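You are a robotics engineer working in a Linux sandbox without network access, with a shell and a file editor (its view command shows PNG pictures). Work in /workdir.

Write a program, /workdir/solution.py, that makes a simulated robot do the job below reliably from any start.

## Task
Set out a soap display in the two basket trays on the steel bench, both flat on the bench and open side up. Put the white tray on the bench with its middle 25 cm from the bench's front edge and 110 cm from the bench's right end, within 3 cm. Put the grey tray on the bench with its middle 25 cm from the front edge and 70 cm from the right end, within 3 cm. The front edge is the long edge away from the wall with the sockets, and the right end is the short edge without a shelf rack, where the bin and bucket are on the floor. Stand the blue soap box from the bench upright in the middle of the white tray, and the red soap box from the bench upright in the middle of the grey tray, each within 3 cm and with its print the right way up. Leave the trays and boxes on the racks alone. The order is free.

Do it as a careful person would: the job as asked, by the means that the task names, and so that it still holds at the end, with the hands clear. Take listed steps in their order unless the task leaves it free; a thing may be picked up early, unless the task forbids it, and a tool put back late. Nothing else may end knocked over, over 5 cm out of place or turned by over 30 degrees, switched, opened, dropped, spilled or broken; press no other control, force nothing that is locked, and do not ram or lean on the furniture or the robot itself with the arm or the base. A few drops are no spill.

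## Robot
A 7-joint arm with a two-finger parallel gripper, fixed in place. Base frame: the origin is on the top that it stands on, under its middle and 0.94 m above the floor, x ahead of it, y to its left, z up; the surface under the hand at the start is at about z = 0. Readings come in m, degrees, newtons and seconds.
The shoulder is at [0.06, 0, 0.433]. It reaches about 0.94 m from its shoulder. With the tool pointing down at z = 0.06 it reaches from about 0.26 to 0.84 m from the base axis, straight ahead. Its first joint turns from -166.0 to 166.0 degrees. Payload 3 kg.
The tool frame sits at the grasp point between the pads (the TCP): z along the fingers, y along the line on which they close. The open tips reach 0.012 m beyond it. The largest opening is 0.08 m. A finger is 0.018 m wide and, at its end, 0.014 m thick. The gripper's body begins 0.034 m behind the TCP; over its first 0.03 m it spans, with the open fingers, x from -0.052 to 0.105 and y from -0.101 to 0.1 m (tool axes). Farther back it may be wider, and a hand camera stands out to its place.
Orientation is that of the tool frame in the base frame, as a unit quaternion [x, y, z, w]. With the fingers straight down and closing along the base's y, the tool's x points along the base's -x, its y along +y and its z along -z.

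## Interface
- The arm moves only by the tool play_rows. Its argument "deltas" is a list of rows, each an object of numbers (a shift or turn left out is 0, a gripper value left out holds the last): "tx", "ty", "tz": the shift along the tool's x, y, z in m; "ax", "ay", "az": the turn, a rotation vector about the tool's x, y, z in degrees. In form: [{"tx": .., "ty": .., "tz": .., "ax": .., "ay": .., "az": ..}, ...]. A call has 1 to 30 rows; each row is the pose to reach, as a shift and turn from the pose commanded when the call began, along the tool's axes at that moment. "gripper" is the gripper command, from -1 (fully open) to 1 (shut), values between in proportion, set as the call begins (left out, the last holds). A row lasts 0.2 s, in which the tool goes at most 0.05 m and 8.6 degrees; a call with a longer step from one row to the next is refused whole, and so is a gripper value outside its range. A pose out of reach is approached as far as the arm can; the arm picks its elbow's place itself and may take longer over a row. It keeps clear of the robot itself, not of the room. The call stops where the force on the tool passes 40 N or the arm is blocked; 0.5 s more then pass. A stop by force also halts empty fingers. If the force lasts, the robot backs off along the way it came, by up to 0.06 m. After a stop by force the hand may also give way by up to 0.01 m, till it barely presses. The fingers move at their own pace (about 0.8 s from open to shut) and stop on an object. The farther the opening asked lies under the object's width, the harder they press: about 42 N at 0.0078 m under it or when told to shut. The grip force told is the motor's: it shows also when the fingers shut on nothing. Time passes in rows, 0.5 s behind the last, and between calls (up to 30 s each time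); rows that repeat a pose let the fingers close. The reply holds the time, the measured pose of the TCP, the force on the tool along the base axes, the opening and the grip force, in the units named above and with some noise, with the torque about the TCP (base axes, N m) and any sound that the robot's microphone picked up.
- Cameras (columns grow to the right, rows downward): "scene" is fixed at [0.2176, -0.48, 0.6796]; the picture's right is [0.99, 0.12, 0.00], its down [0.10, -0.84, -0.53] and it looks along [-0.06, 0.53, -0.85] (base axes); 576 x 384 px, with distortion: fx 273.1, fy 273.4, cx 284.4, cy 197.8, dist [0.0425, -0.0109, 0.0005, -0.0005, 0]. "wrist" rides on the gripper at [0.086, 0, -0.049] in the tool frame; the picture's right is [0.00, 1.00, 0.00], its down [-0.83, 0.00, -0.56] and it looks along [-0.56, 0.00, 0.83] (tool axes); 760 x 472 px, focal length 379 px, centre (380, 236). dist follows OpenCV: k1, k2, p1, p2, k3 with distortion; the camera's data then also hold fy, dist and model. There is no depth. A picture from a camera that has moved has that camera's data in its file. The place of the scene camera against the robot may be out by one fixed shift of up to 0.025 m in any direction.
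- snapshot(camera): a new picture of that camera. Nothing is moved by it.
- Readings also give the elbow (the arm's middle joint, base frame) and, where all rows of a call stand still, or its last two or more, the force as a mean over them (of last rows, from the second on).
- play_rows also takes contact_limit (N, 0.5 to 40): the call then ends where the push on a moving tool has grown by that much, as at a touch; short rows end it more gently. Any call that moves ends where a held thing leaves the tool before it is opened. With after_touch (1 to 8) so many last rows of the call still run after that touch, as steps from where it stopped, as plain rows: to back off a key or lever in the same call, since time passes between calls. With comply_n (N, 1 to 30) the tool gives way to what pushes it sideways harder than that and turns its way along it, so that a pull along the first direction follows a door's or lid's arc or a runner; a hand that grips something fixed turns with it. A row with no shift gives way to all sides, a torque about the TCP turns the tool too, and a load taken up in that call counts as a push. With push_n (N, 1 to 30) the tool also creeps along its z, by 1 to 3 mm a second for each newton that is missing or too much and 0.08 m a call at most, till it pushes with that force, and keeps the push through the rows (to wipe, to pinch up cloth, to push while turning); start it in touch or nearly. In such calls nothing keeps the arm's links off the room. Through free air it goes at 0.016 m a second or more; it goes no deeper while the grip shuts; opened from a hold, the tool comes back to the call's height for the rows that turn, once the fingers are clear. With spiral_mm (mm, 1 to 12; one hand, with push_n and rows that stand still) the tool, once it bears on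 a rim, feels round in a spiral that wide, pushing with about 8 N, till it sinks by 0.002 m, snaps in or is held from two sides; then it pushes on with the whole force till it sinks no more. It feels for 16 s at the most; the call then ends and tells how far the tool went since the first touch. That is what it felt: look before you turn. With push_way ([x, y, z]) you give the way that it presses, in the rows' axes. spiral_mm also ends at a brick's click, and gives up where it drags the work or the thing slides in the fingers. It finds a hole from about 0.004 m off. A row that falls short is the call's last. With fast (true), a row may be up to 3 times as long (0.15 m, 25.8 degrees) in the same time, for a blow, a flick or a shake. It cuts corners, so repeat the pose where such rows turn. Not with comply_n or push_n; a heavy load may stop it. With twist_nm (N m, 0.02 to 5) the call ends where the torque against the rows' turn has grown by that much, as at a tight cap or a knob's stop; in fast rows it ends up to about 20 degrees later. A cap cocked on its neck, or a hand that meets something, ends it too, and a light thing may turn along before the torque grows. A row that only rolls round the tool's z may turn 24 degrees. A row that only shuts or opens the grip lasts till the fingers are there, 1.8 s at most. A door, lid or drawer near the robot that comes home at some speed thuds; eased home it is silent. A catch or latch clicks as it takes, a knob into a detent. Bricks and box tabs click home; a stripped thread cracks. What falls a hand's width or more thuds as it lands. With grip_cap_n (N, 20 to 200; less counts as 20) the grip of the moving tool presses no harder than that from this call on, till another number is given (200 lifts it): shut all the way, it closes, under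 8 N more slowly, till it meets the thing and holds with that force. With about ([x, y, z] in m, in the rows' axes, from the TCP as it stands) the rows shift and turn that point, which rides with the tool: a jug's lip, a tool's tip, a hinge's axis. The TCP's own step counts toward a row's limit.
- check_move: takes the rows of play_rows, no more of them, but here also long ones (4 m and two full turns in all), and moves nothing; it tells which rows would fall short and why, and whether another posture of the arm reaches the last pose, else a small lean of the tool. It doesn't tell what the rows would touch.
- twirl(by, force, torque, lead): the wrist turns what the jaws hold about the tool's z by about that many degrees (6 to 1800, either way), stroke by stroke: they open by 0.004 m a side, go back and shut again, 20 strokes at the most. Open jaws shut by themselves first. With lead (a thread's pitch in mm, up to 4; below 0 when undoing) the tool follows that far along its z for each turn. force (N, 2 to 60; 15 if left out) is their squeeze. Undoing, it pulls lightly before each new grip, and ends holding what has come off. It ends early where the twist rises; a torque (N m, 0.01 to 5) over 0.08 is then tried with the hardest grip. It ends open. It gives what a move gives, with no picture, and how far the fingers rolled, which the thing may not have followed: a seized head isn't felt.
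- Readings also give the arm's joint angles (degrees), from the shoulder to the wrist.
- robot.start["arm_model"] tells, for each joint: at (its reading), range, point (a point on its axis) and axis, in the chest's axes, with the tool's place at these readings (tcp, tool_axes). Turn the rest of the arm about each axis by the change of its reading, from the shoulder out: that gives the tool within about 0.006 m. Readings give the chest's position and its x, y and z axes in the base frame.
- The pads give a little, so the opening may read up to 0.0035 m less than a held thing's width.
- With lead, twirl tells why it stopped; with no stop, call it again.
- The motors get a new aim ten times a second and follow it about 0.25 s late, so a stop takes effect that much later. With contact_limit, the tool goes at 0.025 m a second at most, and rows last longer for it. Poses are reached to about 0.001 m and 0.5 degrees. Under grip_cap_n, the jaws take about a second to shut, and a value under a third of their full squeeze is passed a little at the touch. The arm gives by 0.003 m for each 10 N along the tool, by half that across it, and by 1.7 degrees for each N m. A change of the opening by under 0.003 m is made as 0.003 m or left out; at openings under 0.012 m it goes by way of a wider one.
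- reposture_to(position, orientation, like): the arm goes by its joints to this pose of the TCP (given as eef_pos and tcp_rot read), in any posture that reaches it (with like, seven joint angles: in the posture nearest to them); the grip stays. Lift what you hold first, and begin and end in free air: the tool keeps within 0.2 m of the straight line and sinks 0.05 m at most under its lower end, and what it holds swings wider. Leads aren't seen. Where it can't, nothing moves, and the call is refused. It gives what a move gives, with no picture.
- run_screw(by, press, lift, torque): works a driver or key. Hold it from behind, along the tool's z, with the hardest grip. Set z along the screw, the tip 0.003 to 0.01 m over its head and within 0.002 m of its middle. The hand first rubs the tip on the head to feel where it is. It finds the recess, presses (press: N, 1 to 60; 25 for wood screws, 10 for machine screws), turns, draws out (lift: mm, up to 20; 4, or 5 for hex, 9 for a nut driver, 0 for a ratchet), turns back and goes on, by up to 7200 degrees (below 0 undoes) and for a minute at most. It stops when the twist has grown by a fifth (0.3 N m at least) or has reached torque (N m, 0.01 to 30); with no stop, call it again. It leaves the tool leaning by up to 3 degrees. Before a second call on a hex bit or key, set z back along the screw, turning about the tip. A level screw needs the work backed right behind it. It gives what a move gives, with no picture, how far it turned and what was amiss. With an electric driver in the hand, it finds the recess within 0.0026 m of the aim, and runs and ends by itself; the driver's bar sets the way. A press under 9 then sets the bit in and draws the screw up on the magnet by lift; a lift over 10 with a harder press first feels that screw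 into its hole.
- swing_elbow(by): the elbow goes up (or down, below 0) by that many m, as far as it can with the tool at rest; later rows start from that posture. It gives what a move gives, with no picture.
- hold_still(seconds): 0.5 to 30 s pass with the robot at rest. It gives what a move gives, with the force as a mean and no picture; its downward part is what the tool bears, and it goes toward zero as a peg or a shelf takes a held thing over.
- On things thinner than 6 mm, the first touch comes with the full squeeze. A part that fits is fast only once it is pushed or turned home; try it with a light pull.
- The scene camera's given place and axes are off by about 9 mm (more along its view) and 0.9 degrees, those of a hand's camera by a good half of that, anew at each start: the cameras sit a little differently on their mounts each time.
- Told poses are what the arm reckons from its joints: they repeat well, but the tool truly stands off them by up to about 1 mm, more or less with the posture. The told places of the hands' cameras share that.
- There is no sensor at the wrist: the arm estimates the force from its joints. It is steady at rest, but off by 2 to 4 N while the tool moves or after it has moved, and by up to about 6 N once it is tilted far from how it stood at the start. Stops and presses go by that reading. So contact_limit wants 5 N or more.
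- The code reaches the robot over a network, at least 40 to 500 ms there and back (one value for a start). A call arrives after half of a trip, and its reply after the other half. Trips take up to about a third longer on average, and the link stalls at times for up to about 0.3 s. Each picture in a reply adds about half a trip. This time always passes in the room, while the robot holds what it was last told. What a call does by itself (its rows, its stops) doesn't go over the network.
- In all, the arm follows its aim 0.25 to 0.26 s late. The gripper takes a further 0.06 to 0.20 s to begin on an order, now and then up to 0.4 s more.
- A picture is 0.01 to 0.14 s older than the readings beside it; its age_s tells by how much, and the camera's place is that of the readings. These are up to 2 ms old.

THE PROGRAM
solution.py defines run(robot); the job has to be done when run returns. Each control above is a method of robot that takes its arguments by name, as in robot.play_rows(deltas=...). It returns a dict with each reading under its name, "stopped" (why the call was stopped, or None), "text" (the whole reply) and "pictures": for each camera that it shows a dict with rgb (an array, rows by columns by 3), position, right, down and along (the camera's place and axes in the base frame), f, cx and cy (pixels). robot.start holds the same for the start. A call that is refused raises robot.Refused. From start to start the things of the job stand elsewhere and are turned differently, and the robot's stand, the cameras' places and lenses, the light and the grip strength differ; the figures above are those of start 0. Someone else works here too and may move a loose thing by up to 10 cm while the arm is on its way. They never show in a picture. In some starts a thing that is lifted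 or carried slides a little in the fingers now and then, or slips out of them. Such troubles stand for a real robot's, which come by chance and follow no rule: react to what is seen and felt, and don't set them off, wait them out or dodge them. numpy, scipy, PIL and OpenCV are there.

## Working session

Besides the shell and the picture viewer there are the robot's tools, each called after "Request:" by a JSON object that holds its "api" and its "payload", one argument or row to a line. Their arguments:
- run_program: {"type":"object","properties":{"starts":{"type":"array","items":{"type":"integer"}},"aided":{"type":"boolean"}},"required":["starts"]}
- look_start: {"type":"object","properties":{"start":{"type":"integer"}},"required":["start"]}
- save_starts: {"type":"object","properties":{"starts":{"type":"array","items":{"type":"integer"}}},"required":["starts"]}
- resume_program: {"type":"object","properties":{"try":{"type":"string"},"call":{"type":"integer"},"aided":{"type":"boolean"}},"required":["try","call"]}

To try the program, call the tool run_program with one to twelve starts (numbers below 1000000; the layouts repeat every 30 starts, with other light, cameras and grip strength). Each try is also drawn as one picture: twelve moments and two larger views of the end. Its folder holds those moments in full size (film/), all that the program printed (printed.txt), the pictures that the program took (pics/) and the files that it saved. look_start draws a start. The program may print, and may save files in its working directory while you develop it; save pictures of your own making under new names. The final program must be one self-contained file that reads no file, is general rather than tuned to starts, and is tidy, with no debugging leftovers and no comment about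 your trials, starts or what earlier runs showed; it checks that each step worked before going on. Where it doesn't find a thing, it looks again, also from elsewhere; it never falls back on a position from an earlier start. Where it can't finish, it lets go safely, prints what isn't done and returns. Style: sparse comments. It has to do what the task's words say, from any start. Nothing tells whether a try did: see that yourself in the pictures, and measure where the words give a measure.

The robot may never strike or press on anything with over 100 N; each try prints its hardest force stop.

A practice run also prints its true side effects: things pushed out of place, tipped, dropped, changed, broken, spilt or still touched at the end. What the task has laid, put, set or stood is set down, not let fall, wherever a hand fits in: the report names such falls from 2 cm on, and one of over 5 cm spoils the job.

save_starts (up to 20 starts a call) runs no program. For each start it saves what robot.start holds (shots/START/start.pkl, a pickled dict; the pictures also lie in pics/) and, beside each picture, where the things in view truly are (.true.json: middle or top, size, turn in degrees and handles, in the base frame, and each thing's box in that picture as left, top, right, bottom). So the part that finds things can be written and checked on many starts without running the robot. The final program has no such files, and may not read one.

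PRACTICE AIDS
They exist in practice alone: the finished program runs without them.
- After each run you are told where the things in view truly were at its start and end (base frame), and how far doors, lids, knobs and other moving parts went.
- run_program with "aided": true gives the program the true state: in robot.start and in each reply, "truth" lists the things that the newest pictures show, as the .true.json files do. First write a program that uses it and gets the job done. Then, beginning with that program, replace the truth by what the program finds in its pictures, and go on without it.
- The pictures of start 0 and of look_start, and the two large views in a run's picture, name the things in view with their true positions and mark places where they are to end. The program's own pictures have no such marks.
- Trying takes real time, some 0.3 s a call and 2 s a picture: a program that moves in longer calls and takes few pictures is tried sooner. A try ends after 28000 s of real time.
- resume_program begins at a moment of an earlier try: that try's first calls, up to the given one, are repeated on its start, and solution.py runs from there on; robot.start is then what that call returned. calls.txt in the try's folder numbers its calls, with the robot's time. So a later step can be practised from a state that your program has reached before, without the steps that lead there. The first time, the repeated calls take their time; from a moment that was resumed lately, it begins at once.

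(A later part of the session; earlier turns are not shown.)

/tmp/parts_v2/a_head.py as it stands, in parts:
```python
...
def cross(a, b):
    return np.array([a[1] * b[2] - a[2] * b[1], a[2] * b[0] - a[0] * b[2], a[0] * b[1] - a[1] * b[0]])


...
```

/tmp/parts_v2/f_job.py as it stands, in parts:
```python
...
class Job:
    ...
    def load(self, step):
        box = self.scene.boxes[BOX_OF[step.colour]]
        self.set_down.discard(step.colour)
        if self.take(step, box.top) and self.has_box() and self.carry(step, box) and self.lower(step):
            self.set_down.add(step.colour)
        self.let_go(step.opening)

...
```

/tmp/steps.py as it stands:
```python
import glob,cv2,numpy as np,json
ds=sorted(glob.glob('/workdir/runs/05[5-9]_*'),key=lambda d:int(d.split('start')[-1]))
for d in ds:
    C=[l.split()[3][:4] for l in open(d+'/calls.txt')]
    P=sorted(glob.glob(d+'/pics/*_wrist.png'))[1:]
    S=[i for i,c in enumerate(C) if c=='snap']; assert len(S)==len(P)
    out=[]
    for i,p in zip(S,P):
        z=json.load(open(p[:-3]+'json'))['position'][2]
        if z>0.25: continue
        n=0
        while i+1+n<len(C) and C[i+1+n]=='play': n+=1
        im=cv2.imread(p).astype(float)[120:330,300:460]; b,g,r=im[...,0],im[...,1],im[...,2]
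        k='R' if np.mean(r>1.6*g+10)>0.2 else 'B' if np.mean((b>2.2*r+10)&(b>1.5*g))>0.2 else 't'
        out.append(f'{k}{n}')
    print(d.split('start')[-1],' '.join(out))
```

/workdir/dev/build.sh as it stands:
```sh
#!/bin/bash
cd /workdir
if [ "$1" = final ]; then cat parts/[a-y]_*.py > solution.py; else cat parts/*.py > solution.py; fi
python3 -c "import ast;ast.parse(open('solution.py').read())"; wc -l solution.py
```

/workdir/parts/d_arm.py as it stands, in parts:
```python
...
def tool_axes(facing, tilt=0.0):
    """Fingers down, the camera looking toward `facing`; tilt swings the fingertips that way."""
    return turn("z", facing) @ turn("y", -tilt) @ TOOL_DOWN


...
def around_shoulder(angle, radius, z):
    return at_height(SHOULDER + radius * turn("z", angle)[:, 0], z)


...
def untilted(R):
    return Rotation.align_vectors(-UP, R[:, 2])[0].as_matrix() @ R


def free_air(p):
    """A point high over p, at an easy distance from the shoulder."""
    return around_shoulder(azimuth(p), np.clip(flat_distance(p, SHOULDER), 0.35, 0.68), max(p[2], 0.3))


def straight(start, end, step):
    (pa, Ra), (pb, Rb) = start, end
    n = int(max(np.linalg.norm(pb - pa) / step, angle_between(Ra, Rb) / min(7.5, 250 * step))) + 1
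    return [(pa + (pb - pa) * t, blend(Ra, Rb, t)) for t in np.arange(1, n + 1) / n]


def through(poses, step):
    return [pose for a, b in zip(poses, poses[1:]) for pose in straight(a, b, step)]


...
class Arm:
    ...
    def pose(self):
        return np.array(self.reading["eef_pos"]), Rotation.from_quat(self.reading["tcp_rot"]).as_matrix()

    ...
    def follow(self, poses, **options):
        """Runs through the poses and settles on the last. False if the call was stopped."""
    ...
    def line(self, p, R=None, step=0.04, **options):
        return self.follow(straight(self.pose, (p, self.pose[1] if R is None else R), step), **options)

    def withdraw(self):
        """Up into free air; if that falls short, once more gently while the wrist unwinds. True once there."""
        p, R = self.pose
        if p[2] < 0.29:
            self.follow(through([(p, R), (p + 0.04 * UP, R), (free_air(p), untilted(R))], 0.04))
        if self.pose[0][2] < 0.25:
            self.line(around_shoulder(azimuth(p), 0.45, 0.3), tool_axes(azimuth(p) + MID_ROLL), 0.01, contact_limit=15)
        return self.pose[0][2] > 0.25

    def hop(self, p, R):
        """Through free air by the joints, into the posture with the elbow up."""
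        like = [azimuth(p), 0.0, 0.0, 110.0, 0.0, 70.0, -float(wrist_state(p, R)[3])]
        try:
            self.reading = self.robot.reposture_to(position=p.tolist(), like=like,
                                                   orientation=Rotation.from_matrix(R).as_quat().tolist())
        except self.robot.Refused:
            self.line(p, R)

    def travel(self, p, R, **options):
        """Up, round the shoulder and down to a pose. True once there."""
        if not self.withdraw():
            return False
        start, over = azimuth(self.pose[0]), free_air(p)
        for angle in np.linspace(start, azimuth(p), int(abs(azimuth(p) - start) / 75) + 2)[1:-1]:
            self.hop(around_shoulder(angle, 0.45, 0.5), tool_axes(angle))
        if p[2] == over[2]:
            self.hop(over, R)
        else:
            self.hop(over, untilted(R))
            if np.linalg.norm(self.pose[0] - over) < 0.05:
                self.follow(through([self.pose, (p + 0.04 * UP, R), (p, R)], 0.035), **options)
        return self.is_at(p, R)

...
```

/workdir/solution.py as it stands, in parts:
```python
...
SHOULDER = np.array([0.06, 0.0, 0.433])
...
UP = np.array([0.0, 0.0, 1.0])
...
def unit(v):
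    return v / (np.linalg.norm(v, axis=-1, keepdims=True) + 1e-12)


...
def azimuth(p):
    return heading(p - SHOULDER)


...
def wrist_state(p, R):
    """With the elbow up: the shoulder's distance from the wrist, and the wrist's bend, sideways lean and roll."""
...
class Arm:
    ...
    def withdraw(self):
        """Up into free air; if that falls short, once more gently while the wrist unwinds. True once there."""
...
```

View /workdir/view/m30035.png

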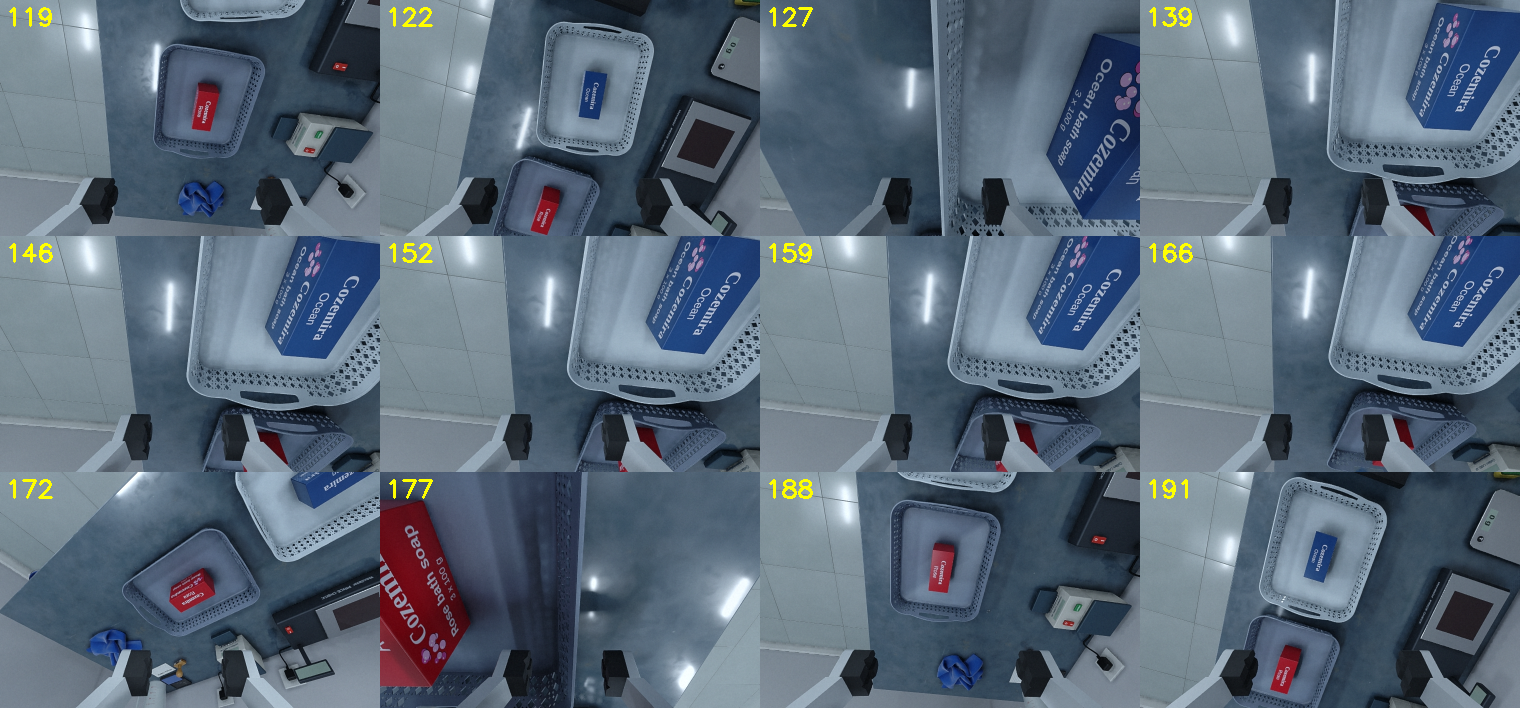

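```bash
cd /workdir; dev/build.sh final; cat >> solution.py <<'E'


def run(robot):
    arm = Arm(robot)
    play = robot.play_rows
    class R:
        start, Refused = robot.start, robot.Refused
        def play_rows(self, **k):
            r = play(**k)
            print(len(k["deltas"]), {a: b for a, b in k.items() if a != "deltas"}, "first", {a: round(b, 4) for a, b in k["deltas"][0].items()})
            print("   ", r["text"].replace("\n", " | ")[:900])
            return r
    arm.robot = R()
    print(robot.start["text"][:900])
    for i in range(3):
        print(arm.withdraw())
E
```

```text
1338 solution.py
```

Request:
{"api": "resume_program", "payload": {
  "try": "runs/058_start30035",
  "call": 107
}}

```text
start 30035: the program ran to its end; ended at 233 s after 6 calls; force stops 0; side effects: none; picture: runs/059_start30035/film.png
truly, at the start (base frame, m): basket tray middle [0.373, 0.166, 0.038], turned 10.0 degrees; stocking bench top top [0.627, 0.273, 0.0], turned 0.0 degrees; basket tray middle [0.86, 0.144, 0.038], turned -10.0 degrees; soap box middle [0.42, -0.12, 0.038], turned 0.0 degrees; tray top [0.373, 0.166, 0.003], turned 10.0 degrees; soap box middle [0.669, -0.117, 0.038], turned 0.0 degrees; grey tray top [0.86, 0.144, 0.003], turned -10.0 degrees
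truly, at the end (base frame, m): basket tray middle [0.374, 0.073, 0.038], turned 1.0 degrees; stocking bench top top [0.627, 0.273, 0.0], turned 0.0 degrees; basket tray middle [0.804, 0.149, 0.038], turned -1.0 degrees; soap box middle [0.376, 0.074, 0.041], turned 1.0 degrees; soap box middle [0.804, 0.151, 0.041], turned -1.0 degrees
truly, parts that move: kitchen scale tare button slides from 0 (shut) to 2 (open) mm: -0 at the start, -0 to -0 on the way, -0 at the end; price checker switch turns from 8 (shut) to -8 (open) degrees: 8 at the start, 8 to 8 on the way, 8 at the end; second drawer unit drawer slides from 0 (shut) to 465 (open) mm: 0 at the start, 0 to 0 on the way, 0 at the end
24, 0.0519, 0.7001] | out of reach, approached as far as the arm can: row 1 (row 1: joint 6, 7 at its end (1 is at the shoulder); short by 0.016 m and 0.0 degrees) | joints allow a turn about the tool's z of: [0.0, -350.0] | chest position: [-0.0001, -0.0001, 0.433] | chest axes: [[1.0, 0.0, 0.0], [0.0, 1.0, 0.0], [0.0, 0.0, 1.0]]
16 {'contact_limit': 15} first {'tx': -0.0075, 'ty': -0.002, 'tz': -0.0059, 'ax': -0.0651, 'ay': 0.0712, 'az': -1.68}
    clock: 231.3 | eef_pos: [0.3936, -0.0747, 0.212] | tcp_rot: [-0.033, 0.999, -0.003, 0.016] | ft_force: [-1.9, 1.8, 0.1] | torque: [-0.28, -0.36, -0.03] | finger_gap: 0.0399 | gripper_force: 0.1 | joint angles: [36.6, 24.8, -60.0, 139.5, -137.4, -33.0, 118.4] | elbow: [0.2391, 0.0441, 0.7029] | out of reach, approached as far as the arm can: row 2 (row 2: joint 6, 7 at its end (1 is at the shoulder); short by 0.012 m and 2.0 degrees) | joints allow a turn about the tool's z of: [0.0, -350.0] | chest position: [-0.0001, -0.0001, 0.433] | chest axes: [[1.0, 0.0, 0.0], [0.0, 1.0, 0.0], [0.0, 0.0, 1.0]]
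False
5 {} first {'tx': -0.0006, 'ty': -0.0001, 'tz': -0.02, 'ax': 0.0, 'ay': 0.0, 'az': 0.0}
    clock: 232.3 | eef_pos: [0.3925, -0.0742, 0.2162] | tcp_rot: [-0.037, 0.999, -0.004, 0.02] | ft_force: [1.0, 0.2, -1.1] | torque: [-0.13, 0.04, -0.11] | finger_gap: 0.0399 | gripper_force: 0.1 | joint angles: [37.8, 23.6, -61.1, 140.0, -138.4, -32.6, 118.7] | elbow: [0.2329, 0.0431, 0.7071] | out of reach, approached as far as the arm can: row 1 (row 1: joint 6, 7 at its end (1 is at the shoulder); short by 0.016 m and 0.0 degrees) | joints allow a turn about the tool's z of: [0.0, -350.0] | chest position: [-0.0001, -0.0001, 0.433] | chest axes: [[1.0, 0.0, 0.0], [0.0, 1.0, 0.0], [0.0, 0.0, 1.0]]
15 {'contact_limit': 15} first {'tx': -0.0077, 'ty': -0.0023, 'tz': -0.0057, 'ax': -0.071, 'ay': 0.1524, 'az': -1.6524}
    clock: 233.2 | eef_pos: [0.3964, -0.0752, 0.2182] | tcp_rot: [-0.042, 0.999, -0.004, 0.02] | ft_force: [-0.1, 0.5, -0.8] | torque: [-0.13, -0.18, -0.04] | finger_gap: 0.0399 | gripper_force: 0.1 | joint angles: [37.7, 24.0, -61.1, 139.2, -138.5, -33.3, 118.5] | elbow: [0.235, 0.0441, 0.7052] | out of reach, approached as far as the arm can: row 1 (row 1: joint 6, 7 at its end (1 is at the shoulder); short by 0.006 m and 1.0 degrees) | joints allow a turn about the tool's z of: [0.0, -350.0] | chest position: [-0.0001, -0.0001, 0.433] | chest axes: [[1.0, 0.0, 0.0], [0.0, 1.0, 0.0], [0.0, 0.0, 1.0]]
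False
```

```bash
cd /workdir; dev/build.sh final; cut -c1-700 runs/059_start30035/printed.txt | sed 's/| chest position.*//' | head -12; python3 - <<'E'
import pickle,glob
f=sorted(glob.glob('/workdir/shots/*/start.pkl'))[0]; s=pickle.load(open(f,'rb'))
import json; print(json.dumps(s['arm_model'])[:1500])
E
```

```text
1338 solution.py
clock: 226.2
eef_pos: [0.3759, -0.0681, 0.1208]
tcp_rot: [-0.001, 1.0, -0.005, 0.001]
ft_force: [-0.4, 0.2, -1.7]
torque: [-0.18, -0.2, -0.01]
finger_gap: 0.0399
gripper_force: 0.0
joint angles: [19.9, 32.9, -43.3, 144.6, -113.9, -23.4, 97.3]
elbow: [0.2881, 0.0219, 0.666]
joints allow a turn about the tool's z of: [30.0, -350.0]
chest position: [-0.0001, -0.0001, 0.433]
chest axes: [[1.0, 0.0, 0.0], [0.0, 1.0, 0.0], [0.0, 0.0, 1.0]]
{"at": [-0.51, 11.54, 0.39, 137.61, -0.14, 30.86, -0.01], "range": [[-164.0, 164.0], [-99.0, 99.0], [-164.0, 164.0], [6.0, 174.0], [-164.0, 164.0], [-33.0, 179.0], [-209.0, 119.0]], "point": [[0.06, 0.0, 0.0], [0.06, 0.0, 0.0], [0.1232, -0.0006, 0.3096], [0.2041, -0.0007, 0.2931], [0.4718, -0.001, 0.0058], [0.4718, -0.001, 0.0058], [0.5597, -0.001, -0.1013]], "axis": [[0.0, 0.0, 1.0], [0.0089, 1.0, 0.0], [0.2001, -0.0018, 0.9798], [0.0023, 1.0, 0.0014], [0.5127, 0.0, -0.8586], [0.0002, 1.0, 0.0001], [-0.0003, 0.0001, -1.0]], "slides": [false, false, false, false, false, false, false], "tcp": [0.5597, -0.0009, -0.2013], "tool_axes": [[-1.0, 0.0, 0.0003], [0.0, 1.0, 0.0001], [-0.0003, 0.0001, -1.0]]}
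```

```bash
cd /workdir; sed 's/05\[5-9\]_/0[34][2-5]_/' /tmp/steps.py | python3 - 2>&1 | grep -E "t(8|9|1[0-9])" ; python3 - <<'E'
p='parts/d_arm.py'; s=open(p).read()
a=s[s.index('    def withdraw(self):'):s.index('    def hop(self')]
b='''    def swing_up(self):
        """Raises the arm about its shoulder as a whole, which asks nothing of a wrist that is at its limits."""
        p, R = self.pose
        arm = p - SHOULDER
        now, then = np.arcsin((np.array([p[2], 0.3]) - SHOULDER[2]) / np.linalg.norm(arm))
        swings = Rotation.from_rotvec(np.outer(np.linspace(0, then - now, 16)[1:], unit(np.cross(arm, UP))))
        self.follow([(SHOULDER + swing @ arm, swing @ R) for swing in swings.as_matrix()], contact_limit=15)

    def withdraw(self):
        """Up into free air. True once there."""
        p, R = self.pose
        if p[2] < 0.29:
            self.follow(through([(p, R), (p + 0.04 * UP, R), (free_air(p), untilted(R))], 0.04))
        if self.pose[0][2] < 0.25:
            self.swing_up()
        return self.pose[0][2] > 0.25

'''
open(p,'w').write(s.replace(a,b))
E
cat > dev/stuck.py <<'E'


def run(robot):
    arm = Arm(robot)
    class R:
        start, Refused = robot.start, robot.Refused
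        def say(self, tag, r):
            t = r["text"]; i = t.find("out of reach")
            print(tag, r["clock"], r["eef_pos"], np.round(r["joint angles"]).astype(int).tolist(), r["stopped"] or "", t[i:i + 130].split("\n")[0][45:] if i > 0 else "")
            return r
        def play_rows(self, **k): return self.say(f"rows{len(k['deltas'])}", robot.play_rows(**k))
        def reposture_to(self, **k): return self.say("hop", robot.reposture_to(**k))
    arm.robot = R()
    print(arm.withdraw())
    print(arm.travel(around_shoulder(10, 0.4, 0.52), tool_axes(10, -10)))
E
dev/build.sh final; cat dev/stuck.py >> solution.py
```

```text
5 t1 B8 t7 R7 R7 R7 R8 R6 R6 R8 R8 t10 t7
9035 B8 t7 t1 t7 R8 t10 t7
18035 B8 t7 R8 t10 t7
1346 solution.py
```

Request:
{"api": "resume_program", "payload": {
  "try": "runs/058_start30035",
  "call": 107
}}

```text
start 30035: the program ran to its end; ended at 238 s after 3 calls; force stops 0; side effects: none; picture: runs/060_start30035/film.png
truly, at the start (base frame, m): basket tray middle [0.373, 0.166, 0.038], turned 10.0 degrees; stocking bench top top [0.627, 0.273, 0.0], turned 0.0 degrees; basket tray middle [0.86, 0.144, 0.038], turned -10.0 degrees; soap box middle [0.42, -0.12, 0.038], turned 0.0 degrees; tray top [0.373, 0.166, 0.003], turned 10.0 degrees; soap box middle [0.669, -0.117, 0.038], turned 0.0 degrees; grey tray top [0.86, 0.144, 0.003], turned -10.0 degrees
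truly, at the end (base frame, m): basket tray middle [0.374, 0.073, 0.038], turned 1.0 degrees; stocking bench top top [0.627, 0.273, 0.0], turned 0.0 degrees; basket tray middle [0.804, 0.149, 0.038], turned -1.0 degrees; soap box middle [0.376, 0.074, 0.041], turned 1.0 degrees; soap box middle [0.804, 0.151, 0.041], turned -1.0 degrees
rows6 227.6 [0.3823, -0.0705, 0.2] [38, 27, -61, 142, -134, -33, 118]  n: row 3 (row 3: joint 6, 7 at its end (1 is at the shoulder); short by 0.031 m and 0
rows16 233.1 [0.433, -0.081, 0.2998] [72, 20, -98, 141, -135, -32, 120]  
True
hop 238.2 [0.4542, 0.0692, 0.5207] [10, -22, 0, 127, 0, 86, 0]  
True
```

```bash
cd /workdir; dev/build.sh final; cat dev/stuck.py >> solution.py; cat >> solution.py <<'E'
    for p, facing, like in (((0.37, 0.07, 0.15), 0, (-20, 30, 45, 144, 120, -25, -100)),
                            ((0.37, -0.07, 0.15), -20, (20, 30, -45, 144, -120, -25, 115)),
                            ((0.33, 0.0, 0.15), 100, (20, 30, -45, 150, -100, -25, 0)),
                            ((0.36, 0.0, 0.15), 185, (0, 30, 0, 150, 0, -10, -200)),
                            ((0.36, 0.0, 0.15), -115, (0, 30, 0, 150, 0, -10, 115)),
                            ((0.45, -0.05, 0.14), 0, (40, 45, -70, 130, -125, -30, 115)),
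                            ((0.84, 0.0, 0.14), 180, (0, 70, 0, 50, 0, 60, -180))):
        print("----", p, facing)
        try:
            arm.reading = arm.robot.reposture_to(position=list(p), like=list(map(float, like)), orientation=Rotation.from_matrix(tool_axes(facing)).as_quat().tolist())
        except robot.Refused as e:
            print("refused", str(e)[:100]); continue
        if p[0] > 0.8:
            arm.swing_up()
        print(arm.withdraw(), arm.travel(around_shoulder(0, 0.4, 0.45), tool_axes(0, -10)))
E
```

```text
1346 solution.py
```

Request:
{"api": "resume_program", "payload": {
  "try": "runs/058_start30035",
  "call": 107
}}

```text
start 30035: the program ran to its end; ended at 333 s after 28 calls; force stops 0; side effects: none; picture: runs/061_start30035/film.png
truly, at the start (base frame, m): basket tray middle [0.373, 0.166, 0.038], turned 10.0 degrees; stocking bench top top [0.627, 0.273, 0.0], turned 0.0 degrees; basket tray middle [0.86, 0.144, 0.038], turned -10.0 degrees; soap box middle [0.42, -0.12, 0.038], turned 0.0 degrees; tray top [0.373, 0.166, 0.003], turned 10.0 degrees; soap box middle [0.669, -0.117, 0.038], turned 0.0 degrees; grey tray top [0.86, 0.144, 0.003], turned -10.0 degrees
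truly, at the end (base frame, m): basket tray middle [0.374, 0.073, 0.038], turned 1.0 degrees; stocking bench top top [0.627, 0.273, 0.0], turned 0.0 degrees; basket tray middle [0.804, 0.149, 0.038], turned -1.0 degrees; soap box middle [0.376, 0.074, 0.041], turned 1.0 degrees; soap box middle [0.804, 0.151, 0.041], turned -1.0 degrees
joint 6, 7 at its end (1 is at the shoulder); short by 0.031 m and 0
rows16 233.1 [0.433, -0.081, 0.2998] [72, 20, -98, 141, -135, -32, 120]  
True
hop 238.2 [0.4542, 0.0692, 0.5207] [10, -22, 0, 127, 0, 86, 0]  
True
---- (0.37, 0.07, 0.15) 0
hop 242.7 [0.3695, 0.0695, 0.1498] [-26, 30, 51, 145, 120, -27, -103]  
rows6 244.6 [0.3838, 0.0732, 0.2366] [-21, 14, 38, 137, 164, -33, -150]  n: row 4 (row 4: joint 5, 6 at its end (1 is at the shoulder); short by 0.028 m and 0
rows16 248.6 [0.4132, 0.0794, 0.3004] [-66, 7, 83, 137, 165, -33, -151]  
rows6 249.8 [0.4132, 0.0794, 0.3004] [-66, 7, 83, 137, 165, -33, -151]  n: row 1 (row 1: joint 5, 6 at its end (1 is at the shoulder); short by 0.035 m and 4
True False
---- (0.37, -0.07, 0.15) -20
hop 257.7 [0.3699, -0.07, 0.1496] [32, 33, -56, 146, -114, -30, 118]  
rows6 258.7 [0.3695, -0.0701, 0.1639] [36, 34, -61, 147, -116, -33, 120]  n: row 1 (row 1: joint 6, 7 at its end (1 is at the shoulder); short by 0.006 m and 0
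rows16 266.0 [0.4437, -0.0878, 0.3006] [73, 26, -103, 147, -115, -34, 119]  
hop 271.2 [0.4597, 0.0002, 0.4496] [-7, -20, 6, 136, 2, 75, -2]  
True True
---- (0.33, 0.0, 0.15) 100
hop 275.0 [0.3299, -0.0006, 0.1501] [40, 24, -53, 156, -116, -21, 7]  
rows7 277.1 [0.371, -0.0001, 0.2466] [46, 11, -51, 141, -164, -33, 61]  n: row 5 (row 5: joint 5, 6 at its end (1 is at the shoulder); short by 0.032 m and 0
rows16 281.1 [0.3972, -0.0007, 0.2993] [100, 9, -106, 141, -162, -33, 60]  
hop 286.4 [0.4603, 0.0005, 0.4502] [-7, -21, 6, 136, 2, 75, -2]  
True True
---- (0.36, 0.0, 0.15) 185
hop 291.4 [0.3603, 0.0001, 0.1504] [-8, 6, 5, 171, -13, 2, -176]  
rows7 293.6 [0.409, 0.0001, 0.2997] [-12, -22, 13, 164, 8, 39, -191]  
hop 299.0 [0.4602, -0.0002, 0.4501] [-8, -20, 7, 136, 2, 75, -2]  
True True
---- (0.36, 0.0, 0.15) -115
hop 302.3 [0.3598, 0.0001, 0.1503] [16, 7, -9, 171, 23, 2, 98]  
rows7 304.6 [0.4106, -0.0003, 0.3] [4, -22, -5, 164, -3, 38, 117]  
hop 308.3 [0.46, -0.0002, 0.4497] [-6, -20, 6, 136, 2, 75, -2]  
True True
---- (0.45, -0.05, 0.14) 0
hop 310.8 [0.4501, -0.0507, 0.14] [-39, 18, 23, 153, -38, 12, 21]  
rows6 312.8 [0.4505, -0.05, 0.2999] [-48, -18, 44, 155, 20, 40, -22]  
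hop 314.9 [0.4597, 0.0003, 0.4501] [-7, -21, 7, 136, 2, 75, -2]  
True True
---- (0.84, 0.0, 0.14) 180
hop 320.0 [0.8398, 0.0003, 0.1402] [-3, 67, 5, 55, -5, 58, -178]  
rows16 327.6 [0.8818, -0.0002, 0.3001] [-4, 56, 6, 55, -6, 58, -178]  
hop 332.6 [0.4602, 0.0003, 0.4501] [-8, -21, 7, 136, 3, 75, -2]  
True True
```

```bash
cd /workdir; dev/build.sh final; cut -c1-190 runs/061_start30035/printed.txt
```

```text
1346 solution.py
rows6 227.6 [0.3823, -0.0705, 0.2] [38, 27, -61, 142, -134, -33, 118]  n: row 3 (row 3: joint 6, 7 at its end (1 is at the shoulder); short by 0.031 m and 0
rows16 233.1 [0.433, -0.081, 0.2998] [72, 20, -98, 141, -135, -32, 120]  
True
hop 238.2 [0.4542, 0.0692, 0.5207] [10, -22, 0, 127, 0, 86, 0]  
True
---- (0.37, 0.07, 0.15) 0
hop 242.7 [0.3695, 0.0695, 0.1498] [-26, 30, 51, 145, 120, -27, -103]  
rows6 244.6 [0.3838, 0.0732, 0.2366] [-21, 14, 38, 137, 164, -33, -150]  n: row 4 (row 4: joint 5, 6 at its end (1 is at the shoulder); short by 0.028 m and 0
rows16 248.6 [0.4132, 0.0794, 0.3004] [-66, 7, 83, 137, 165, -33, -151]  
rows6 249.8 [0.4132, 0.0794, 0.3004] [-66, 7, 83, 137, 165, -33, -151]  n: row 1 (row 1: joint 5, 6 at its end (1 is at the shoulder); short by 0.035 m and 4
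True False
---- (0.37, -0.07, 0.15) -20
hop 257.7 [0.3699, -0.07, 0.1496] [32, 33, -56, 146, -114, -30, 118]  
rows6 258.7 [0.3695, -0.0701, 0.1639] [36, 34, -61, 147, -116, -33, 120]  n: row 1 (row 1: joint 6, 7 at its end (1 is at the shoulder); short by 0.006 m and 0
rows16 266.0 [0.4437, -0.0878, 0.3006] [73, 26, -103, 147, -115, -34, 119]  
hop 271.2 [0.4597, 0.0002, 0.4496] [-7, -20, 6, 136, 2, 75, -2]  
True True
---- (0.33, 0.0, 0.15) 100
hop 275.0 [0.3299, -0.0006, 0.1501] [40, 24, -53, 156, -116, -21, 7]  
rows7 277.1 [0.371, -0.0001, 0.2466] [46, 11, -51, 141, -164, -33, 61]  n: row 5 (row 5: joint 5, 6 at its end (1 is at the shoulder); short by 0.032 m and 0
rows16 281.1 [0.3972, -0.0007, 0.2993] [100, 9, -106, 141, -162, -33, 60]  
hop 286.4 [0.4603, 0.0005, 0.4502] [-7, -21, 6, 136, 2, 75, -2]  
True True
---- (0.36, 0.0, 0.15) 185
hop 291.4 [0.3603, 0.0001, 0.1504] [-8, 6, 5, 171, -13, 2, -176]  
rows7 293.6 [0.409, 0.0001, 0.2997] [-12, -22, 13, 164, 8, 39, -191]  
hop 299.0 [0.4602, -0.0002, 0.4501] [-8, -20, 7, 136, 2, 75, -2]  
True True
---- (0.36, 0.0, 0.15) -115
hop 302.3 [0.3598, 0.0001, 0.1503] [16, 7, -9, 171, 23, 2, 98]  
rows7 304.6 [0.4106, -0.0003, 0.3] [4, -22, -5, 164, -3, 38, 117]  
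hop 308.3 [0.46, -0.0002, 0.4497] [-6, -20, 6, 136, 2, 75, -2]  
True True
---- (0.45, -0.05, 0.14) 0
hop 310.8 [0.4501, -0.0507, 0.14] [-39, 18, 23, 153, -38, 12, 21]  
rows6 312.8 [0.4505, -0.05, 0.2999] [-48, -18, 44, 155, 20, 40, -22]  
hop 314.9 [0.4597, 0.0003, 0.4501] [-7, -21, 7, 136, 2, 75, -2]  
True True
---- (0.84, 0.0, 0.14) 180
hop 320.0 [0.8398, 0.0003, 0.1402] [-3, 67, 5, 55, -5, 58, -178]  
rows16 327.6 [0.8818, -0.0002, 0.3001] [-4, 56, 6, 55, -6, 58, -178]  
hop 332.6 [0.4602, 0.0003, 0.4501] [-8, -21, 7, 136, 3, 75, -2]  
True True
```

```bash
cd /workdir; dev/build.sh final; cat dev/stuck.py >> solution.py; cat >> solution.py <<'E'
    def stuck():
        arm.reading = arm.robot.reposture_to(position=[0.37, 0.07, 0.15], like=[-20., 30, 45, 144, 120, -25, -100], orientation=Rotation.from_matrix(tool_axes(0)).as_quat().tolist())
        arm.withdraw()
    stuck()
    for r, z, roll, tilt in ((0.4, 0.45, 0, -10), (0.35, 0.52, 0, -10), (0.6, 0.52, 0, 0), (0.35, 0.56, -60, 0), (0.35, 0.46, 45, 0), (0.45, 0.5, 0, 0), (0.45, 0.5, 40, 0), (0.45, 0.65, 0, 20), (0.6, 0.35, 0, 0)):
        a = azimuth(arm.pose[0])
        p, Rr = around_shoulder(a, r, z), tool_axes(a + roll, tilt)
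        like = [azimuth(p), 0.0, 0.0, 110.0, 0.0, 70.0, -float(wrist_state(p, Rr)[3])]
        print("---", r, z, roll, tilt)
        try:
            arm.reading = arm.robot.reposture_to(position=p.tolist(), like=like, orientation=Rotation.from_matrix(Rr).as_quat().tolist())
            stuck()
        except robot.Refused as e:
            print("refused", str(e)[:400])
E
```

```text
1346 solution.py
```

Request:
{"api": "resume_program", "payload": {
  "try": "runs/058_start30035",
  "call": 107
}}

```text
start 30035: the program ran to its end; ended at 387 s after 42 calls; force stops 0; side effects: none; picture: runs/062_start30035/film.png
truly, at the start (base frame, m): basket tray middle [0.373, 0.166, 0.038], turned 10.0 degrees; stocking bench top top [0.627, 0.273, 0.0], turned 0.0 degrees; basket tray middle [0.86, 0.144, 0.038], turned -10.0 degrees; soap box middle [0.42, -0.12, 0.038], turned 0.0 degrees; tray top [0.373, 0.166, 0.003], turned 10.0 degrees; soap box middle [0.669, -0.117, 0.038], turned 0.0 degrees; grey tray top [0.86, 0.144, 0.003], turned -10.0 degrees
truly, at the end (base frame, m): basket tray middle [0.374, 0.073, 0.038], turned 1.0 degrees; stocking bench top top [0.627, 0.273, 0.0], turned 0.0 degrees; basket tray middle [0.804, 0.149, 0.038], turned -1.0 degrees; soap box middle [0.376, 0.074, 0.041], turned 1.0 degrees; soap box middle [0.804, 0.151, 0.041], turned -1.0 degrees
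, -33, -150]  n: row 4 (row 4: joint 5, 6 at its end (1 is at the shoulder); short by 0.026 m and 0
rows16 293.7 [0.4118, 0.0796, 0.2996] [-66, 8, 83, 137, 165, -33, -151]  
--- 0.35 0.56 -60 0
hop 299.7 [0.4014, 0.0772, 0.56] [12, -38, 1, 135, 0, 83, 60]  
hop 305.9 [0.3704, 0.0699, 0.1504] [-28, 31, 52, 145, 120, -28, -103]  
rows6 307.8 [0.3838, 0.0732, 0.2408] [-22, 14, 40, 137, 164, -33, -150]  n: row 4 (row 4: joint 5, 6 at its end (1 is at the shoulder); short by 0.024 m and 1
rows16 311.8 [0.4106, 0.079, 0.2996] [-68, 7, 86, 137, 165, -32, -151]  
--- 0.35 0.46 45 0
hop 316.9 [0.4016, 0.0766, 0.4599] [32, -39, -17, 149, -11, 69, -35]  
hop 320.9 [0.3701, 0.0698, 0.1502] [-27, 30, 51, 145, 121, -27, -104]  
rows6 322.8 [0.3832, 0.0731, 0.2381] [-21, 14, 39, 137, 164, -33, -150]  n: row 4 (row 4: joint 5, 6 at its end (1 is at the shoulder); short by 0.026 m and 0
rows16 326.8 [0.4115, 0.0794, 0.2995] [-67, 8, 84, 137, 165, -33, -151]  
--- 0.45 0.5 0 0
hop 332.2 [0.4986, 0.0991, 0.5003] [12, -20, 1, 129, 0, 70, 0]  
hop 336.2 [0.3697, 0.0701, 0.1499] [-27, 31, 51, 145, 120, -28, -104]  
rows6 338.2 [0.3843, 0.0731, 0.2407] [-22, 14, 40, 137, 164, -33, -149]  n: row 4 (row 4: joint 5, 6 at its end (1 is at the shoulder); short by 0.024 m and 1
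rows16 342.1 [0.4109, 0.0791, 0.2999] [-67, 8, 85, 137, 165, -33, -151]  
--- 0.45 0.5 40 0
hop 346.9 [0.4991, 0.0983, 0.5] [12, -20, 0, 129, 0, 70, -40]  
hop 350.7 [0.37, 0.0698, 0.15] [-27, 30, 51, 145, 120, -27, -103]  
rows6 352.8 [0.3833, 0.0724, 0.2383] [-22, 14, 39, 137, 163, -33, -149]  n: row 4 (row 4: joint 5, 6 at its end (1 is at the shoulder); short by 0.027 m and 0
rows16 356.8 [0.4119, 0.0786, 0.2995] [-66, 8, 84, 137, 165, -33, -151]  
--- 0.45 0.65 0 20
hop 362.4 [0.4986, 0.0976, 0.65] [12, -31, 0, 123, 0, 68, 0]  
hop 366.3 [0.3703, 0.07, 0.1498] [-26, 30, 51, 145, 121, -27, -104]  
rows6 368.3 [0.3835, 0.0727, 0.2381] [-21, 14, 39, 137, 163, -33, -149]  n: row 4 (row 4: joint 5, 6 at its end (1 is at the shoulder); short by 0.027 m and 0
rows16 372.2 [0.4117, 0.0794, 0.2999] [-66, 7, 84, 137, 165, -33, -151]  
--- 0.6 0.35 0 0
hop 376.9 [0.6452, 0.1323, 0.3496] [27, 14, -15, 113, 4, 53, -3]  
hop 380.8 [0.3691, 0.0696, 0.1504] [-26, 30, 51, 145, 121, -27, -104]  
rows6 382.7 [0.3837, 0.0725, 0.2373] [-21, 14, 38, 137, 163, -33, -150]  n: row 4 (row 4: joint 5, 6 at its end (1 is at the shoulder); short by 0.027 m and 0
rows16 386.7 [0.4126, 0.079, 0.2999] [-66, 7, 84, 137, 165, -32, -151]
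```

```bash
cd /workdir; dev/build.sh final; cut -c1-420 runs/062_start30035/printed.txt | grep -v "^rows6"
```

```text
1346 solution.py
rows16 233.1 [0.433, -0.081, 0.2998] [72, 20, -98, 141, -135, -32, 120]  
True
hop 238.2 [0.4542, 0.0692, 0.5207] [10, -22, 0, 127, 0, 86, 0]  
True
hop 242.7 [0.3695, 0.0695, 0.1498] [-26, 30, 51, 145, 120, -27, -103]  
rows16 248.6 [0.4133, 0.0794, 0.2999] [-66, 7, 84, 137, 164, -32, -150]  
--- 0.4 0.45 0 -10
hop 254.1 [0.4506, 0.0875, 0.45] [1, -21, 10, 136, 3, 75, -3]  
hop 258.0 [0.3696, 0.0696, 0.1503] [-27, 30, 51, 145, 120, -27, -103]  
rows16 263.9 [0.4128, 0.0792, 0.2991] [-64, 7, 81, 137, 165, -33, -151]  
--- 0.35 0.52 0 -10
hop 268.9 [0.4016, 0.0766, 0.52] [12, -31, 0, 134, 0, 87, 0]  
hop 273.1 [0.3697, 0.0695, 0.1501] [-27, 30, 51, 145, 121, -27, -104]  
rows16 279.2 [0.4131, 0.0794, 0.3001] [-64, 8, 82, 136, 165, -33, -151]  
--- 0.6 0.52 0 0
hop 284.0 [0.6455, 0.1317, 0.5198] [11, 7, 2, 97, 0, 76, 0]  
hop 287.8 [0.3698, 0.0698, 0.1504] [-27, 30, 51, 145, 121, -27, -104]  
rows16 293.7 [0.4118, 0.0796, 0.2996] [-66, 8, 83, 137, 165, -33, -151]  
--- 0.35 0.56 -60 0
hop 299.7 [0.4014, 0.0772, 0.56] [12, -38, 1, 135, 0, 83, 60]  
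hop 305.9 [0.3704, 0.0699, 0.1504] [-28, 31, 52, 145, 120, -28, -103]  
rows16 311.8 [0.4106, 0.079, 0.2996] [-68, 7, 86, 137, 165, -32, -151]  
--- 0.35 0.46 45 0
hop 316.9 [0.4016, 0.0766, 0.4599] [32, -39, -17, 149, -11, 69, -35]  
hop 320.9 [0.3701, 0.0698, 0.1502] [-27, 30, 51, 145, 121, -27, -104]  
rows16 326.8 [0.4115, 0.0794, 0.2995] [-67, 8, 84, 137, 165, -33, -151]  
--- 0.45 0.5 0 0
hop 332.2 [0.4986, 0.0991, 0.5003] [12, -20, 1, 129, 0, 70, 0]  
hop 336.2 [0.3697, 0.0701, 0.1499] [-27, 31, 51, 145, 120, -28, -104]  
rows16 342.1 [0.4109, 0.0791, 0.2999] [-67, 8, 85, 137, 165, -33, -151]  
--- 0.45 0.5 40 0
hop 346.9 [0.4991, 0.0983, 0.5] [12, -20, 0, 129, 0, 70, -40]  
hop 350.7 [0.37, 0.0698, 0.15] [-27, 30, 51, 145, 120, -27, -103]  
rows16 356.8 [0.4119, 0.0786, 0.2995] [-66, 8, 84, 137, 165, -33, -151]  
--- 0.45 0.65 0 20
hop 362.4 [0.4986, 0.0976, 0.65] [12, -31, 0, 123, 0, 68, 0]  
hop 366.3 [0.3703, 0.07, 0.1498] [-26, 30, 51, 145, 121, -27, -104]  
rows16 372.2 [0.4117, 0.0794, 0.2999] [-66, 7, 84, 137, 165, -33, -151]  
--- 0.6 0.35 0 0
hop 376.9 [0.6452, 0.1323, 0.3496] [27, 14, -15, 113, 4, 53, -3]  
hop 380.8 [0.3691, 0.0696, 0.1504] [-26, 30, 51, 145, 121, -27, -104]  
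rows16 386.7 [0.4126, 0.079, 0.2999] [-66, 7, 84, 137, 165, -32, -151]  
```

```bash
cd /workdir; grep -h REFUSED runs/0[2-4]*/out.txt | cut -c1-260 | sort | uniq -c | sort -rn | head -5; python3 - <<'E'
p='parts/d_arm.py'; s=open(p).read()
a=s[s.index('    def hop(self'):s.index('    def travel(self')]
b='''    def reposture(self, p, R):
        """Through free air by the joints, into the posture with the elbow up. False if that is refused."""
        like = [azimuth(p), 0.0, 0.0, 110.0, 0.0, 70.0, -float(wrist_state(p, R)[3])]
        try:
            self.reading = self.robot.reposture_to(position=p.tolist(), like=like,
                                                   orientation=Rotation.from_matrix(R).as_quat().tolist())
        except self.robot.Refused:
            return False
        return True

    def hop(self, p, R):
        """By the joints, if need be by way of an easy pose; failing that, in a straight line."""
        if not self.reposture(p, R):
            self.reposture(*easy_pose(azimuth(self.pose[0])))
            if not self.reposture(p, R):
                self.line(p, R)

'''
s=s.replace(a,b)
a='self.hop(around_shoulder(angle, 0.45, 0.5), tool_axes(angle))'; assert a in s
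s=s.replace(a,'self.hop(*easy_pose(angle))')
a='def straight(start, end, step):'
s=s.replace(a,'''def easy_pose(angle):
    return around_shoulder(angle, 0.45, 0.5), tool_axes(angle)


'''+a)
open(p,'w').write(s)
E
dev/build.sh final; cat dev/stuck.py >> solution.py; cat >> solution.py <<'E'
    for a in (0, -25, -60, 40):
        arm.travel(*easy_pose(10))
        arm.reading = arm.robot.reposture_to(position=[0.37, 0.07, 0.15], like=[-20., 30, 45, 144, 120, -25, -100], orientation=Rotation.from_matrix(tool_axes(0)).as_quat().tolist())
        print("----", a, arm.travel(around_shoulder(a, 0.4, 0.45), tool_axes(a, -10)))
E
```

```text
1358 solution.py
```

Request:
{"api": "resume_program", "payload": {
  "try": "runs/058_start30035",
  "call": 107
}}

```text
start 30035: the program crashed; ended at 256 s after 10 calls; force stops 0; side effects: none; picture: runs/063_start30035/film.png
truly, at the start (base frame, m): basket tray middle [0.373, 0.166, 0.038], turned 10.0 degrees; stocking bench top top [0.627, 0.273, 0.0], turned 0.0 degrees; basket tray middle [0.86, 0.144, 0.038], turned -10.0 degrees; soap box middle [0.42, -0.12, 0.038], turned 0.0 degrees; tray top [0.373, 0.166, 0.003], turned 10.0 degrees; soap box middle [0.669, -0.117, 0.038], turned 0.0 degrees; grey tray top [0.86, 0.144, 0.003], turned -10.0 degrees
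truly, at the end (base frame, m): basket tray middle [0.374, 0.073, 0.038], turned 1.0 degrees; stocking bench top top [0.627, 0.273, 0.0], turned 0.0 degrees; basket tray middle [0.804, 0.149, 0.038], turned -1.0 degrees; soap box middle [0.376, 0.074, 0.041], turned 1.0 degrees; soap box middle [0.804, 0.151, 0.041], turned -1.0 degrees
rows6 227.6 [0.3823, -0.0705, 0.2] [38, 27, -61, 142, -134, -33, 118]  n: row 3 (row 3: joint 6, 7 at its end (1 is at the shoulder); short by 0.031 m and 0
rows16 233.1 [0.433, -0.081, 0.2998] [72, 20, -98, 141, -135, -32, 120]  
True
hop 238.2 [0.4542, 0.0692, 0.5207] [10, -22, 0, 127, 0, 86, 0]  
True
hop 239.5 [0.5033, 0.0774, 0.4994] [10, -19, 0, 129, 0, 70, 0]  
hop 243.3 [0.3696, 0.0698, 0.1505] [-27, 30, 51, 145, 121, -27, -104]  
rows6 245.3 [0.3837, 0.0733, 0.2369] [-20, 14, 38, 137, 164, -33, -149]  n: row 4 (row 4: joint 5, 6 at its end (1 is at the shoulder); short by 0.027 m and 0
rows16 249.3 [0.4124, 0.0795, 0.3005] [-67, 7, 85, 137, 165, -32, -151]  
hop 254.1 [0.4599, -0.0001, 0.4505] [-7, -21, 6, 136, 2, 75, -2]  
---- 0 True
hop 255.6 [0.5034, 0.0785, 0.5003] [10, -19, 0, 129, 0, 71, 0]  
Traceback (most recent call last):
  File "solution.py", line 1376, in run
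    arm.reading = arm.robot.reposture_to(position=[0.37, 0.07, 0.15], like=[-20., 30, 45, 144, 120, -25, -100], orientation=Rotation.from_matrix(tool_axes(0)).as_quat().tolist())
                  ~~~~~~~~~~~~~~~~~~~~~~^^^^^^^^^^^^^^^^^^^^^^^^^^^^^^^^^^^^^^^^^^^^^^^^^^^^^^^^^^^^^^^^^^^^^^^^^^^^^^^^^^^^^^^^^^^^^^^^^^^^^^^^^^^^^^^^^^^^^^^^^^^^^^^^^^^^^^^^^^
  File "solution.py", line 1370, in reposture_to
    def reposture_to(self, **k): return self.say("hop", robot.reposture_to(**k))
                                                        ~~~~~~~~~~~~~~~~~~^^^^^
Refused: it found no way there; nothing moved
```

```bash
cd /workdir; dev/build.sh final; cut -c1-120 runs/063_start30035/printed.txt | grep -v "^rows6"
```

```text
1358 solution.py
rows16 233.1 [0.433, -0.081, 0.2998] [72, 20, -98, 141, -135, -32, 120]  
True
hop 238.2 [0.4542, 0.0692, 0.5207] [10, -22, 0, 127, 0, 86, 0]  
True
hop 239.5 [0.5033, 0.0774, 0.4994] [10, -19, 0, 129, 0, 70, 0]  
hop 243.3 [0.3696, 0.0698, 0.1505] [-27, 30, 51, 145, 121, -27, -104]  
rows16 249.3 [0.4124, 0.0795, 0.3005] [-67, 7, 85, 137, 165, -32, -151]  
hop 254.1 [0.4599, -0.0001, 0.4505] [-7, -21, 6, 136, 2, 75, -2]  
---- 0 True
hop 255.6 [0.5034, 0.0785, 0.5003] [10, -19, 0, 129, 0, 71, 0]  
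Traceback (most recent call last):
  File "solution.py", line 1376, in run
    arm.reading = arm.robot.reposture_to(position=[0.37, 0.07, 0.15], like=[-20., 30, 45, 144, 120, -25, -100], orientat
                  ~~~~~~~~~~~~~~~~~~~~~~^^^^^^^^^^^^^^^^^^^^^^^^^^^^^^^^^^^^^^^^^^^^^^^^^^^^^^^^^^^^^^^^^^^^^^^^^^^^^^^^
  File "solution.py", line 1370, in reposture_to
    def reposture_to(self, **k): return self.say("hop", robot.reposture_to(**k))
                                                        ~~~~~~~~~~~~~~~~~~^^^^^
Refused: it found no way there; nothing moved
```

```bash
cd /workdir; dev/build.sh final; cat dev/stuck.py >> solution.py; cat >> solution.py <<'E'
    inner = arm.reposture
    def told(p, Rr):
        ok = inner(p, Rr)
        if not ok: print("REFUSED")
        return ok
    arm.reposture = told
    for a in (0, -25, -60, 40, 0, -10, -5, -40, 0, -15, 60, 0):
        arm.travel(around_shoulder(10, 0.4, 0.52), tool_axes(10, -10))
        for _ in range(4):
            try:
                arm.reading = arm.robot.reposture_to(position=[0.37, 0.07, 0.15], like=[-20., 30, 45, 144, 120, -25, -100], orientation=Rotation.from_matrix(tool_axes(0)).as_quat().tolist())
                break
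            except robot.Refused:
                print("setup refused")
        print("----", a, arm.travel(around_shoulder(a, 0.4, 0.45), tool_axes(a, -10)))
E
```

```text
1358 solution.py
```

Request:
{"api": "resume_program", "payload": {
  "try": "runs/058_start30035",
  "call": 107
}}

```text
start 30035: the program ran to its end; ended at 445 s after 63 calls; force stops 0; side effects: none; picture: runs/064_start30035/film.png
truly, at the start (base frame, m): basket tray middle [0.373, 0.166, 0.038], turned 10.0 degrees; stocking bench top top [0.627, 0.273, 0.0], turned 0.0 degrees; basket tray middle [0.86, 0.144, 0.038], turned -10.0 degrees; soap box middle [0.42, -0.12, 0.038], turned 0.0 degrees; tray top [0.373, 0.166, 0.003], turned 10.0 degrees; soap box middle [0.669, -0.117, 0.038], turned 0.0 degrees; grey tray top [0.86, 0.144, 0.003], turned -10.0 degrees
truly, at the end (base frame, m): basket tray middle [0.374, 0.073, 0.038], turned 1.0 degrees; stocking bench top top [0.627, 0.273, 0.0], turned 0.0 degrees; basket tray middle [0.804, 0.149, 0.038], turned -1.0 degrees; soap box middle [0.376, 0.074, 0.041], turned 1.0 degrees; soap box middle [0.804, 0.151, 0.041], turned -1.0 degrees
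 39, 137, 163, -33, -149]  n: row 4 (row 4: joint 5, 6 at its end (1 is at the shoulder); short by 0.028 m and 0
rows16 353.0 [0.4126, 0.0788, 0.2999] [-66, 7, 84, 137, 165, -32, -151]  
hop 358.1 [0.4588, -0.0349, 0.4499] [-11, -21, 6, 136, 2, 75, -2]  
---- -5 True
hop 359.6 [0.4536, 0.07, 0.5201] [9, -22, 1, 127, 0, 85, 0]  
hop 363.7 [0.3697, 0.0698, 0.15] [-26, 30, 51, 145, 120, -27, -103]  
rows6 365.6 [0.3834, 0.0726, 0.2369] [-21, 14, 39, 137, 163, -33, -149]  n: row 4 (row 4: joint 5, 6 at its end (1 is at the shoulder); short by 0.027 m and 0
rows16 369.6 [0.4132, 0.0793, 0.2999] [-66, 7, 83, 137, 165, -32, -151]  
hop 374.4 [0.3658, -0.2575, 0.4507] [-44, -21, 4, 136, 1, 75, -1]  
---- -40 True
hop 376.9 [0.4536, 0.0694, 0.52] [10, -22, 0, 127, 0, 85, 0]  
hop 381.1 [0.3697, 0.0704, 0.1504] [-27, 30, 51, 145, 120, -27, -103]  
rows6 383.0 [0.3837, 0.0731, 0.237] [-21, 14, 39, 137, 163, -33, -150]  n: row 4 (row 4: joint 5, 6 at its end (1 is at the shoulder); short by 0.027 m and 0
rows16 387.0 [0.4123, 0.079, 0.2998] [-65, 8, 83, 137, 165, -33, -151]  
hop 392.1 [0.46, -0.0004, 0.4503] [-7, -21, 6, 136, 2, 75, -2]  
---- 0 True
hop 393.6 [0.454, 0.0696, 0.5202] [10, -22, 0, 127, 0, 85, 0]  
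hop 397.5 [0.3694, 0.0695, 0.1503] [-26, 30, 51, 145, 121, -27, -104]  
rows6 399.4 [0.3834, 0.073, 0.2362] [-21, 14, 38, 137, 164, -32, -150]  n: row 4 (row 4: joint 5, 6 at its end (1 is at the shoulder); short by 0.028 m and 0
rows16 403.4 [0.4135, 0.0793, 0.3007] [-65, 7, 83, 137, 165, -33, -151]  
hop 408.5 [0.446, -0.1037, 0.4504] [-22, -21, 7, 136, 2, 75, -2]  
---- -15 True
hop 410.3 [0.4536, 0.0694, 0.5199] [10, -22, 0, 127, 0, 85, 0]  
hop 414.7 [0.3699, 0.0701, 0.1501] [-26, 30, 51, 145, 121, -27, -104]  
rows6 416.6 [0.383, 0.0729, 0.2371] [-21, 14, 39, 137, 163, -33, -149]  n: row 4 (row 4: joint 5, 6 at its end (1 is at the shoulder); short by 0.027 m and 0
rows16 420.6 [0.4126, 0.0793, 0.2998] [-65, 8, 83, 137, 165, -33, -151]  
hop 425.7 [0.2597, 0.3461, 0.4501] [52, -21, 7, 136, 2, 75, -2]  
---- 60 True
hop 428.6 [0.4542, 0.0704, 0.52] [10, -22, 0, 127, 0, 85, 0]  
hop 432.5 [0.3698, 0.0703, 0.1502] [-27, 30, 51, 145, 120, -27, -104]  
rows6 435.2 [0.3835, 0.0735, 0.2372] [-20, 14, 38, 137, 163, -33, -149]  n: row 4 (row 4: joint 5, 6 at its end (1 is at the shoulder); short by 0.027 m and 0
rows16 439.1 [0.4122, 0.0795, 0.2995] [-65, 7, 83, 137, 165, -32, -151]  
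hop 444.6 [0.46, -0.0008, 0.4497] [-8, -21, 7, 136, 2, 75, -2]  
---- 0 True
```

```bash
cd /workdir; dev/build.sh final; cut -c1-120 runs/064_start30035/printed.txt | grep -E "^---|REFUSED|refused"; python3 -m pyflakes solution.py 2>&1 | head; awk 'length>135' solution.py | wc -l; cp solution.py /tmp/final_v5.py
```

```text
1358 solution.py
---- 0 True
---- -25 True
---- -60 True
---- 40 True
---- 0 True
---- -10 True
---- -5 True
---- -40 True
---- 0 True
---- -15 True
---- 60 True
---- 0 True
python3.13: No module named pyflakes
0
```

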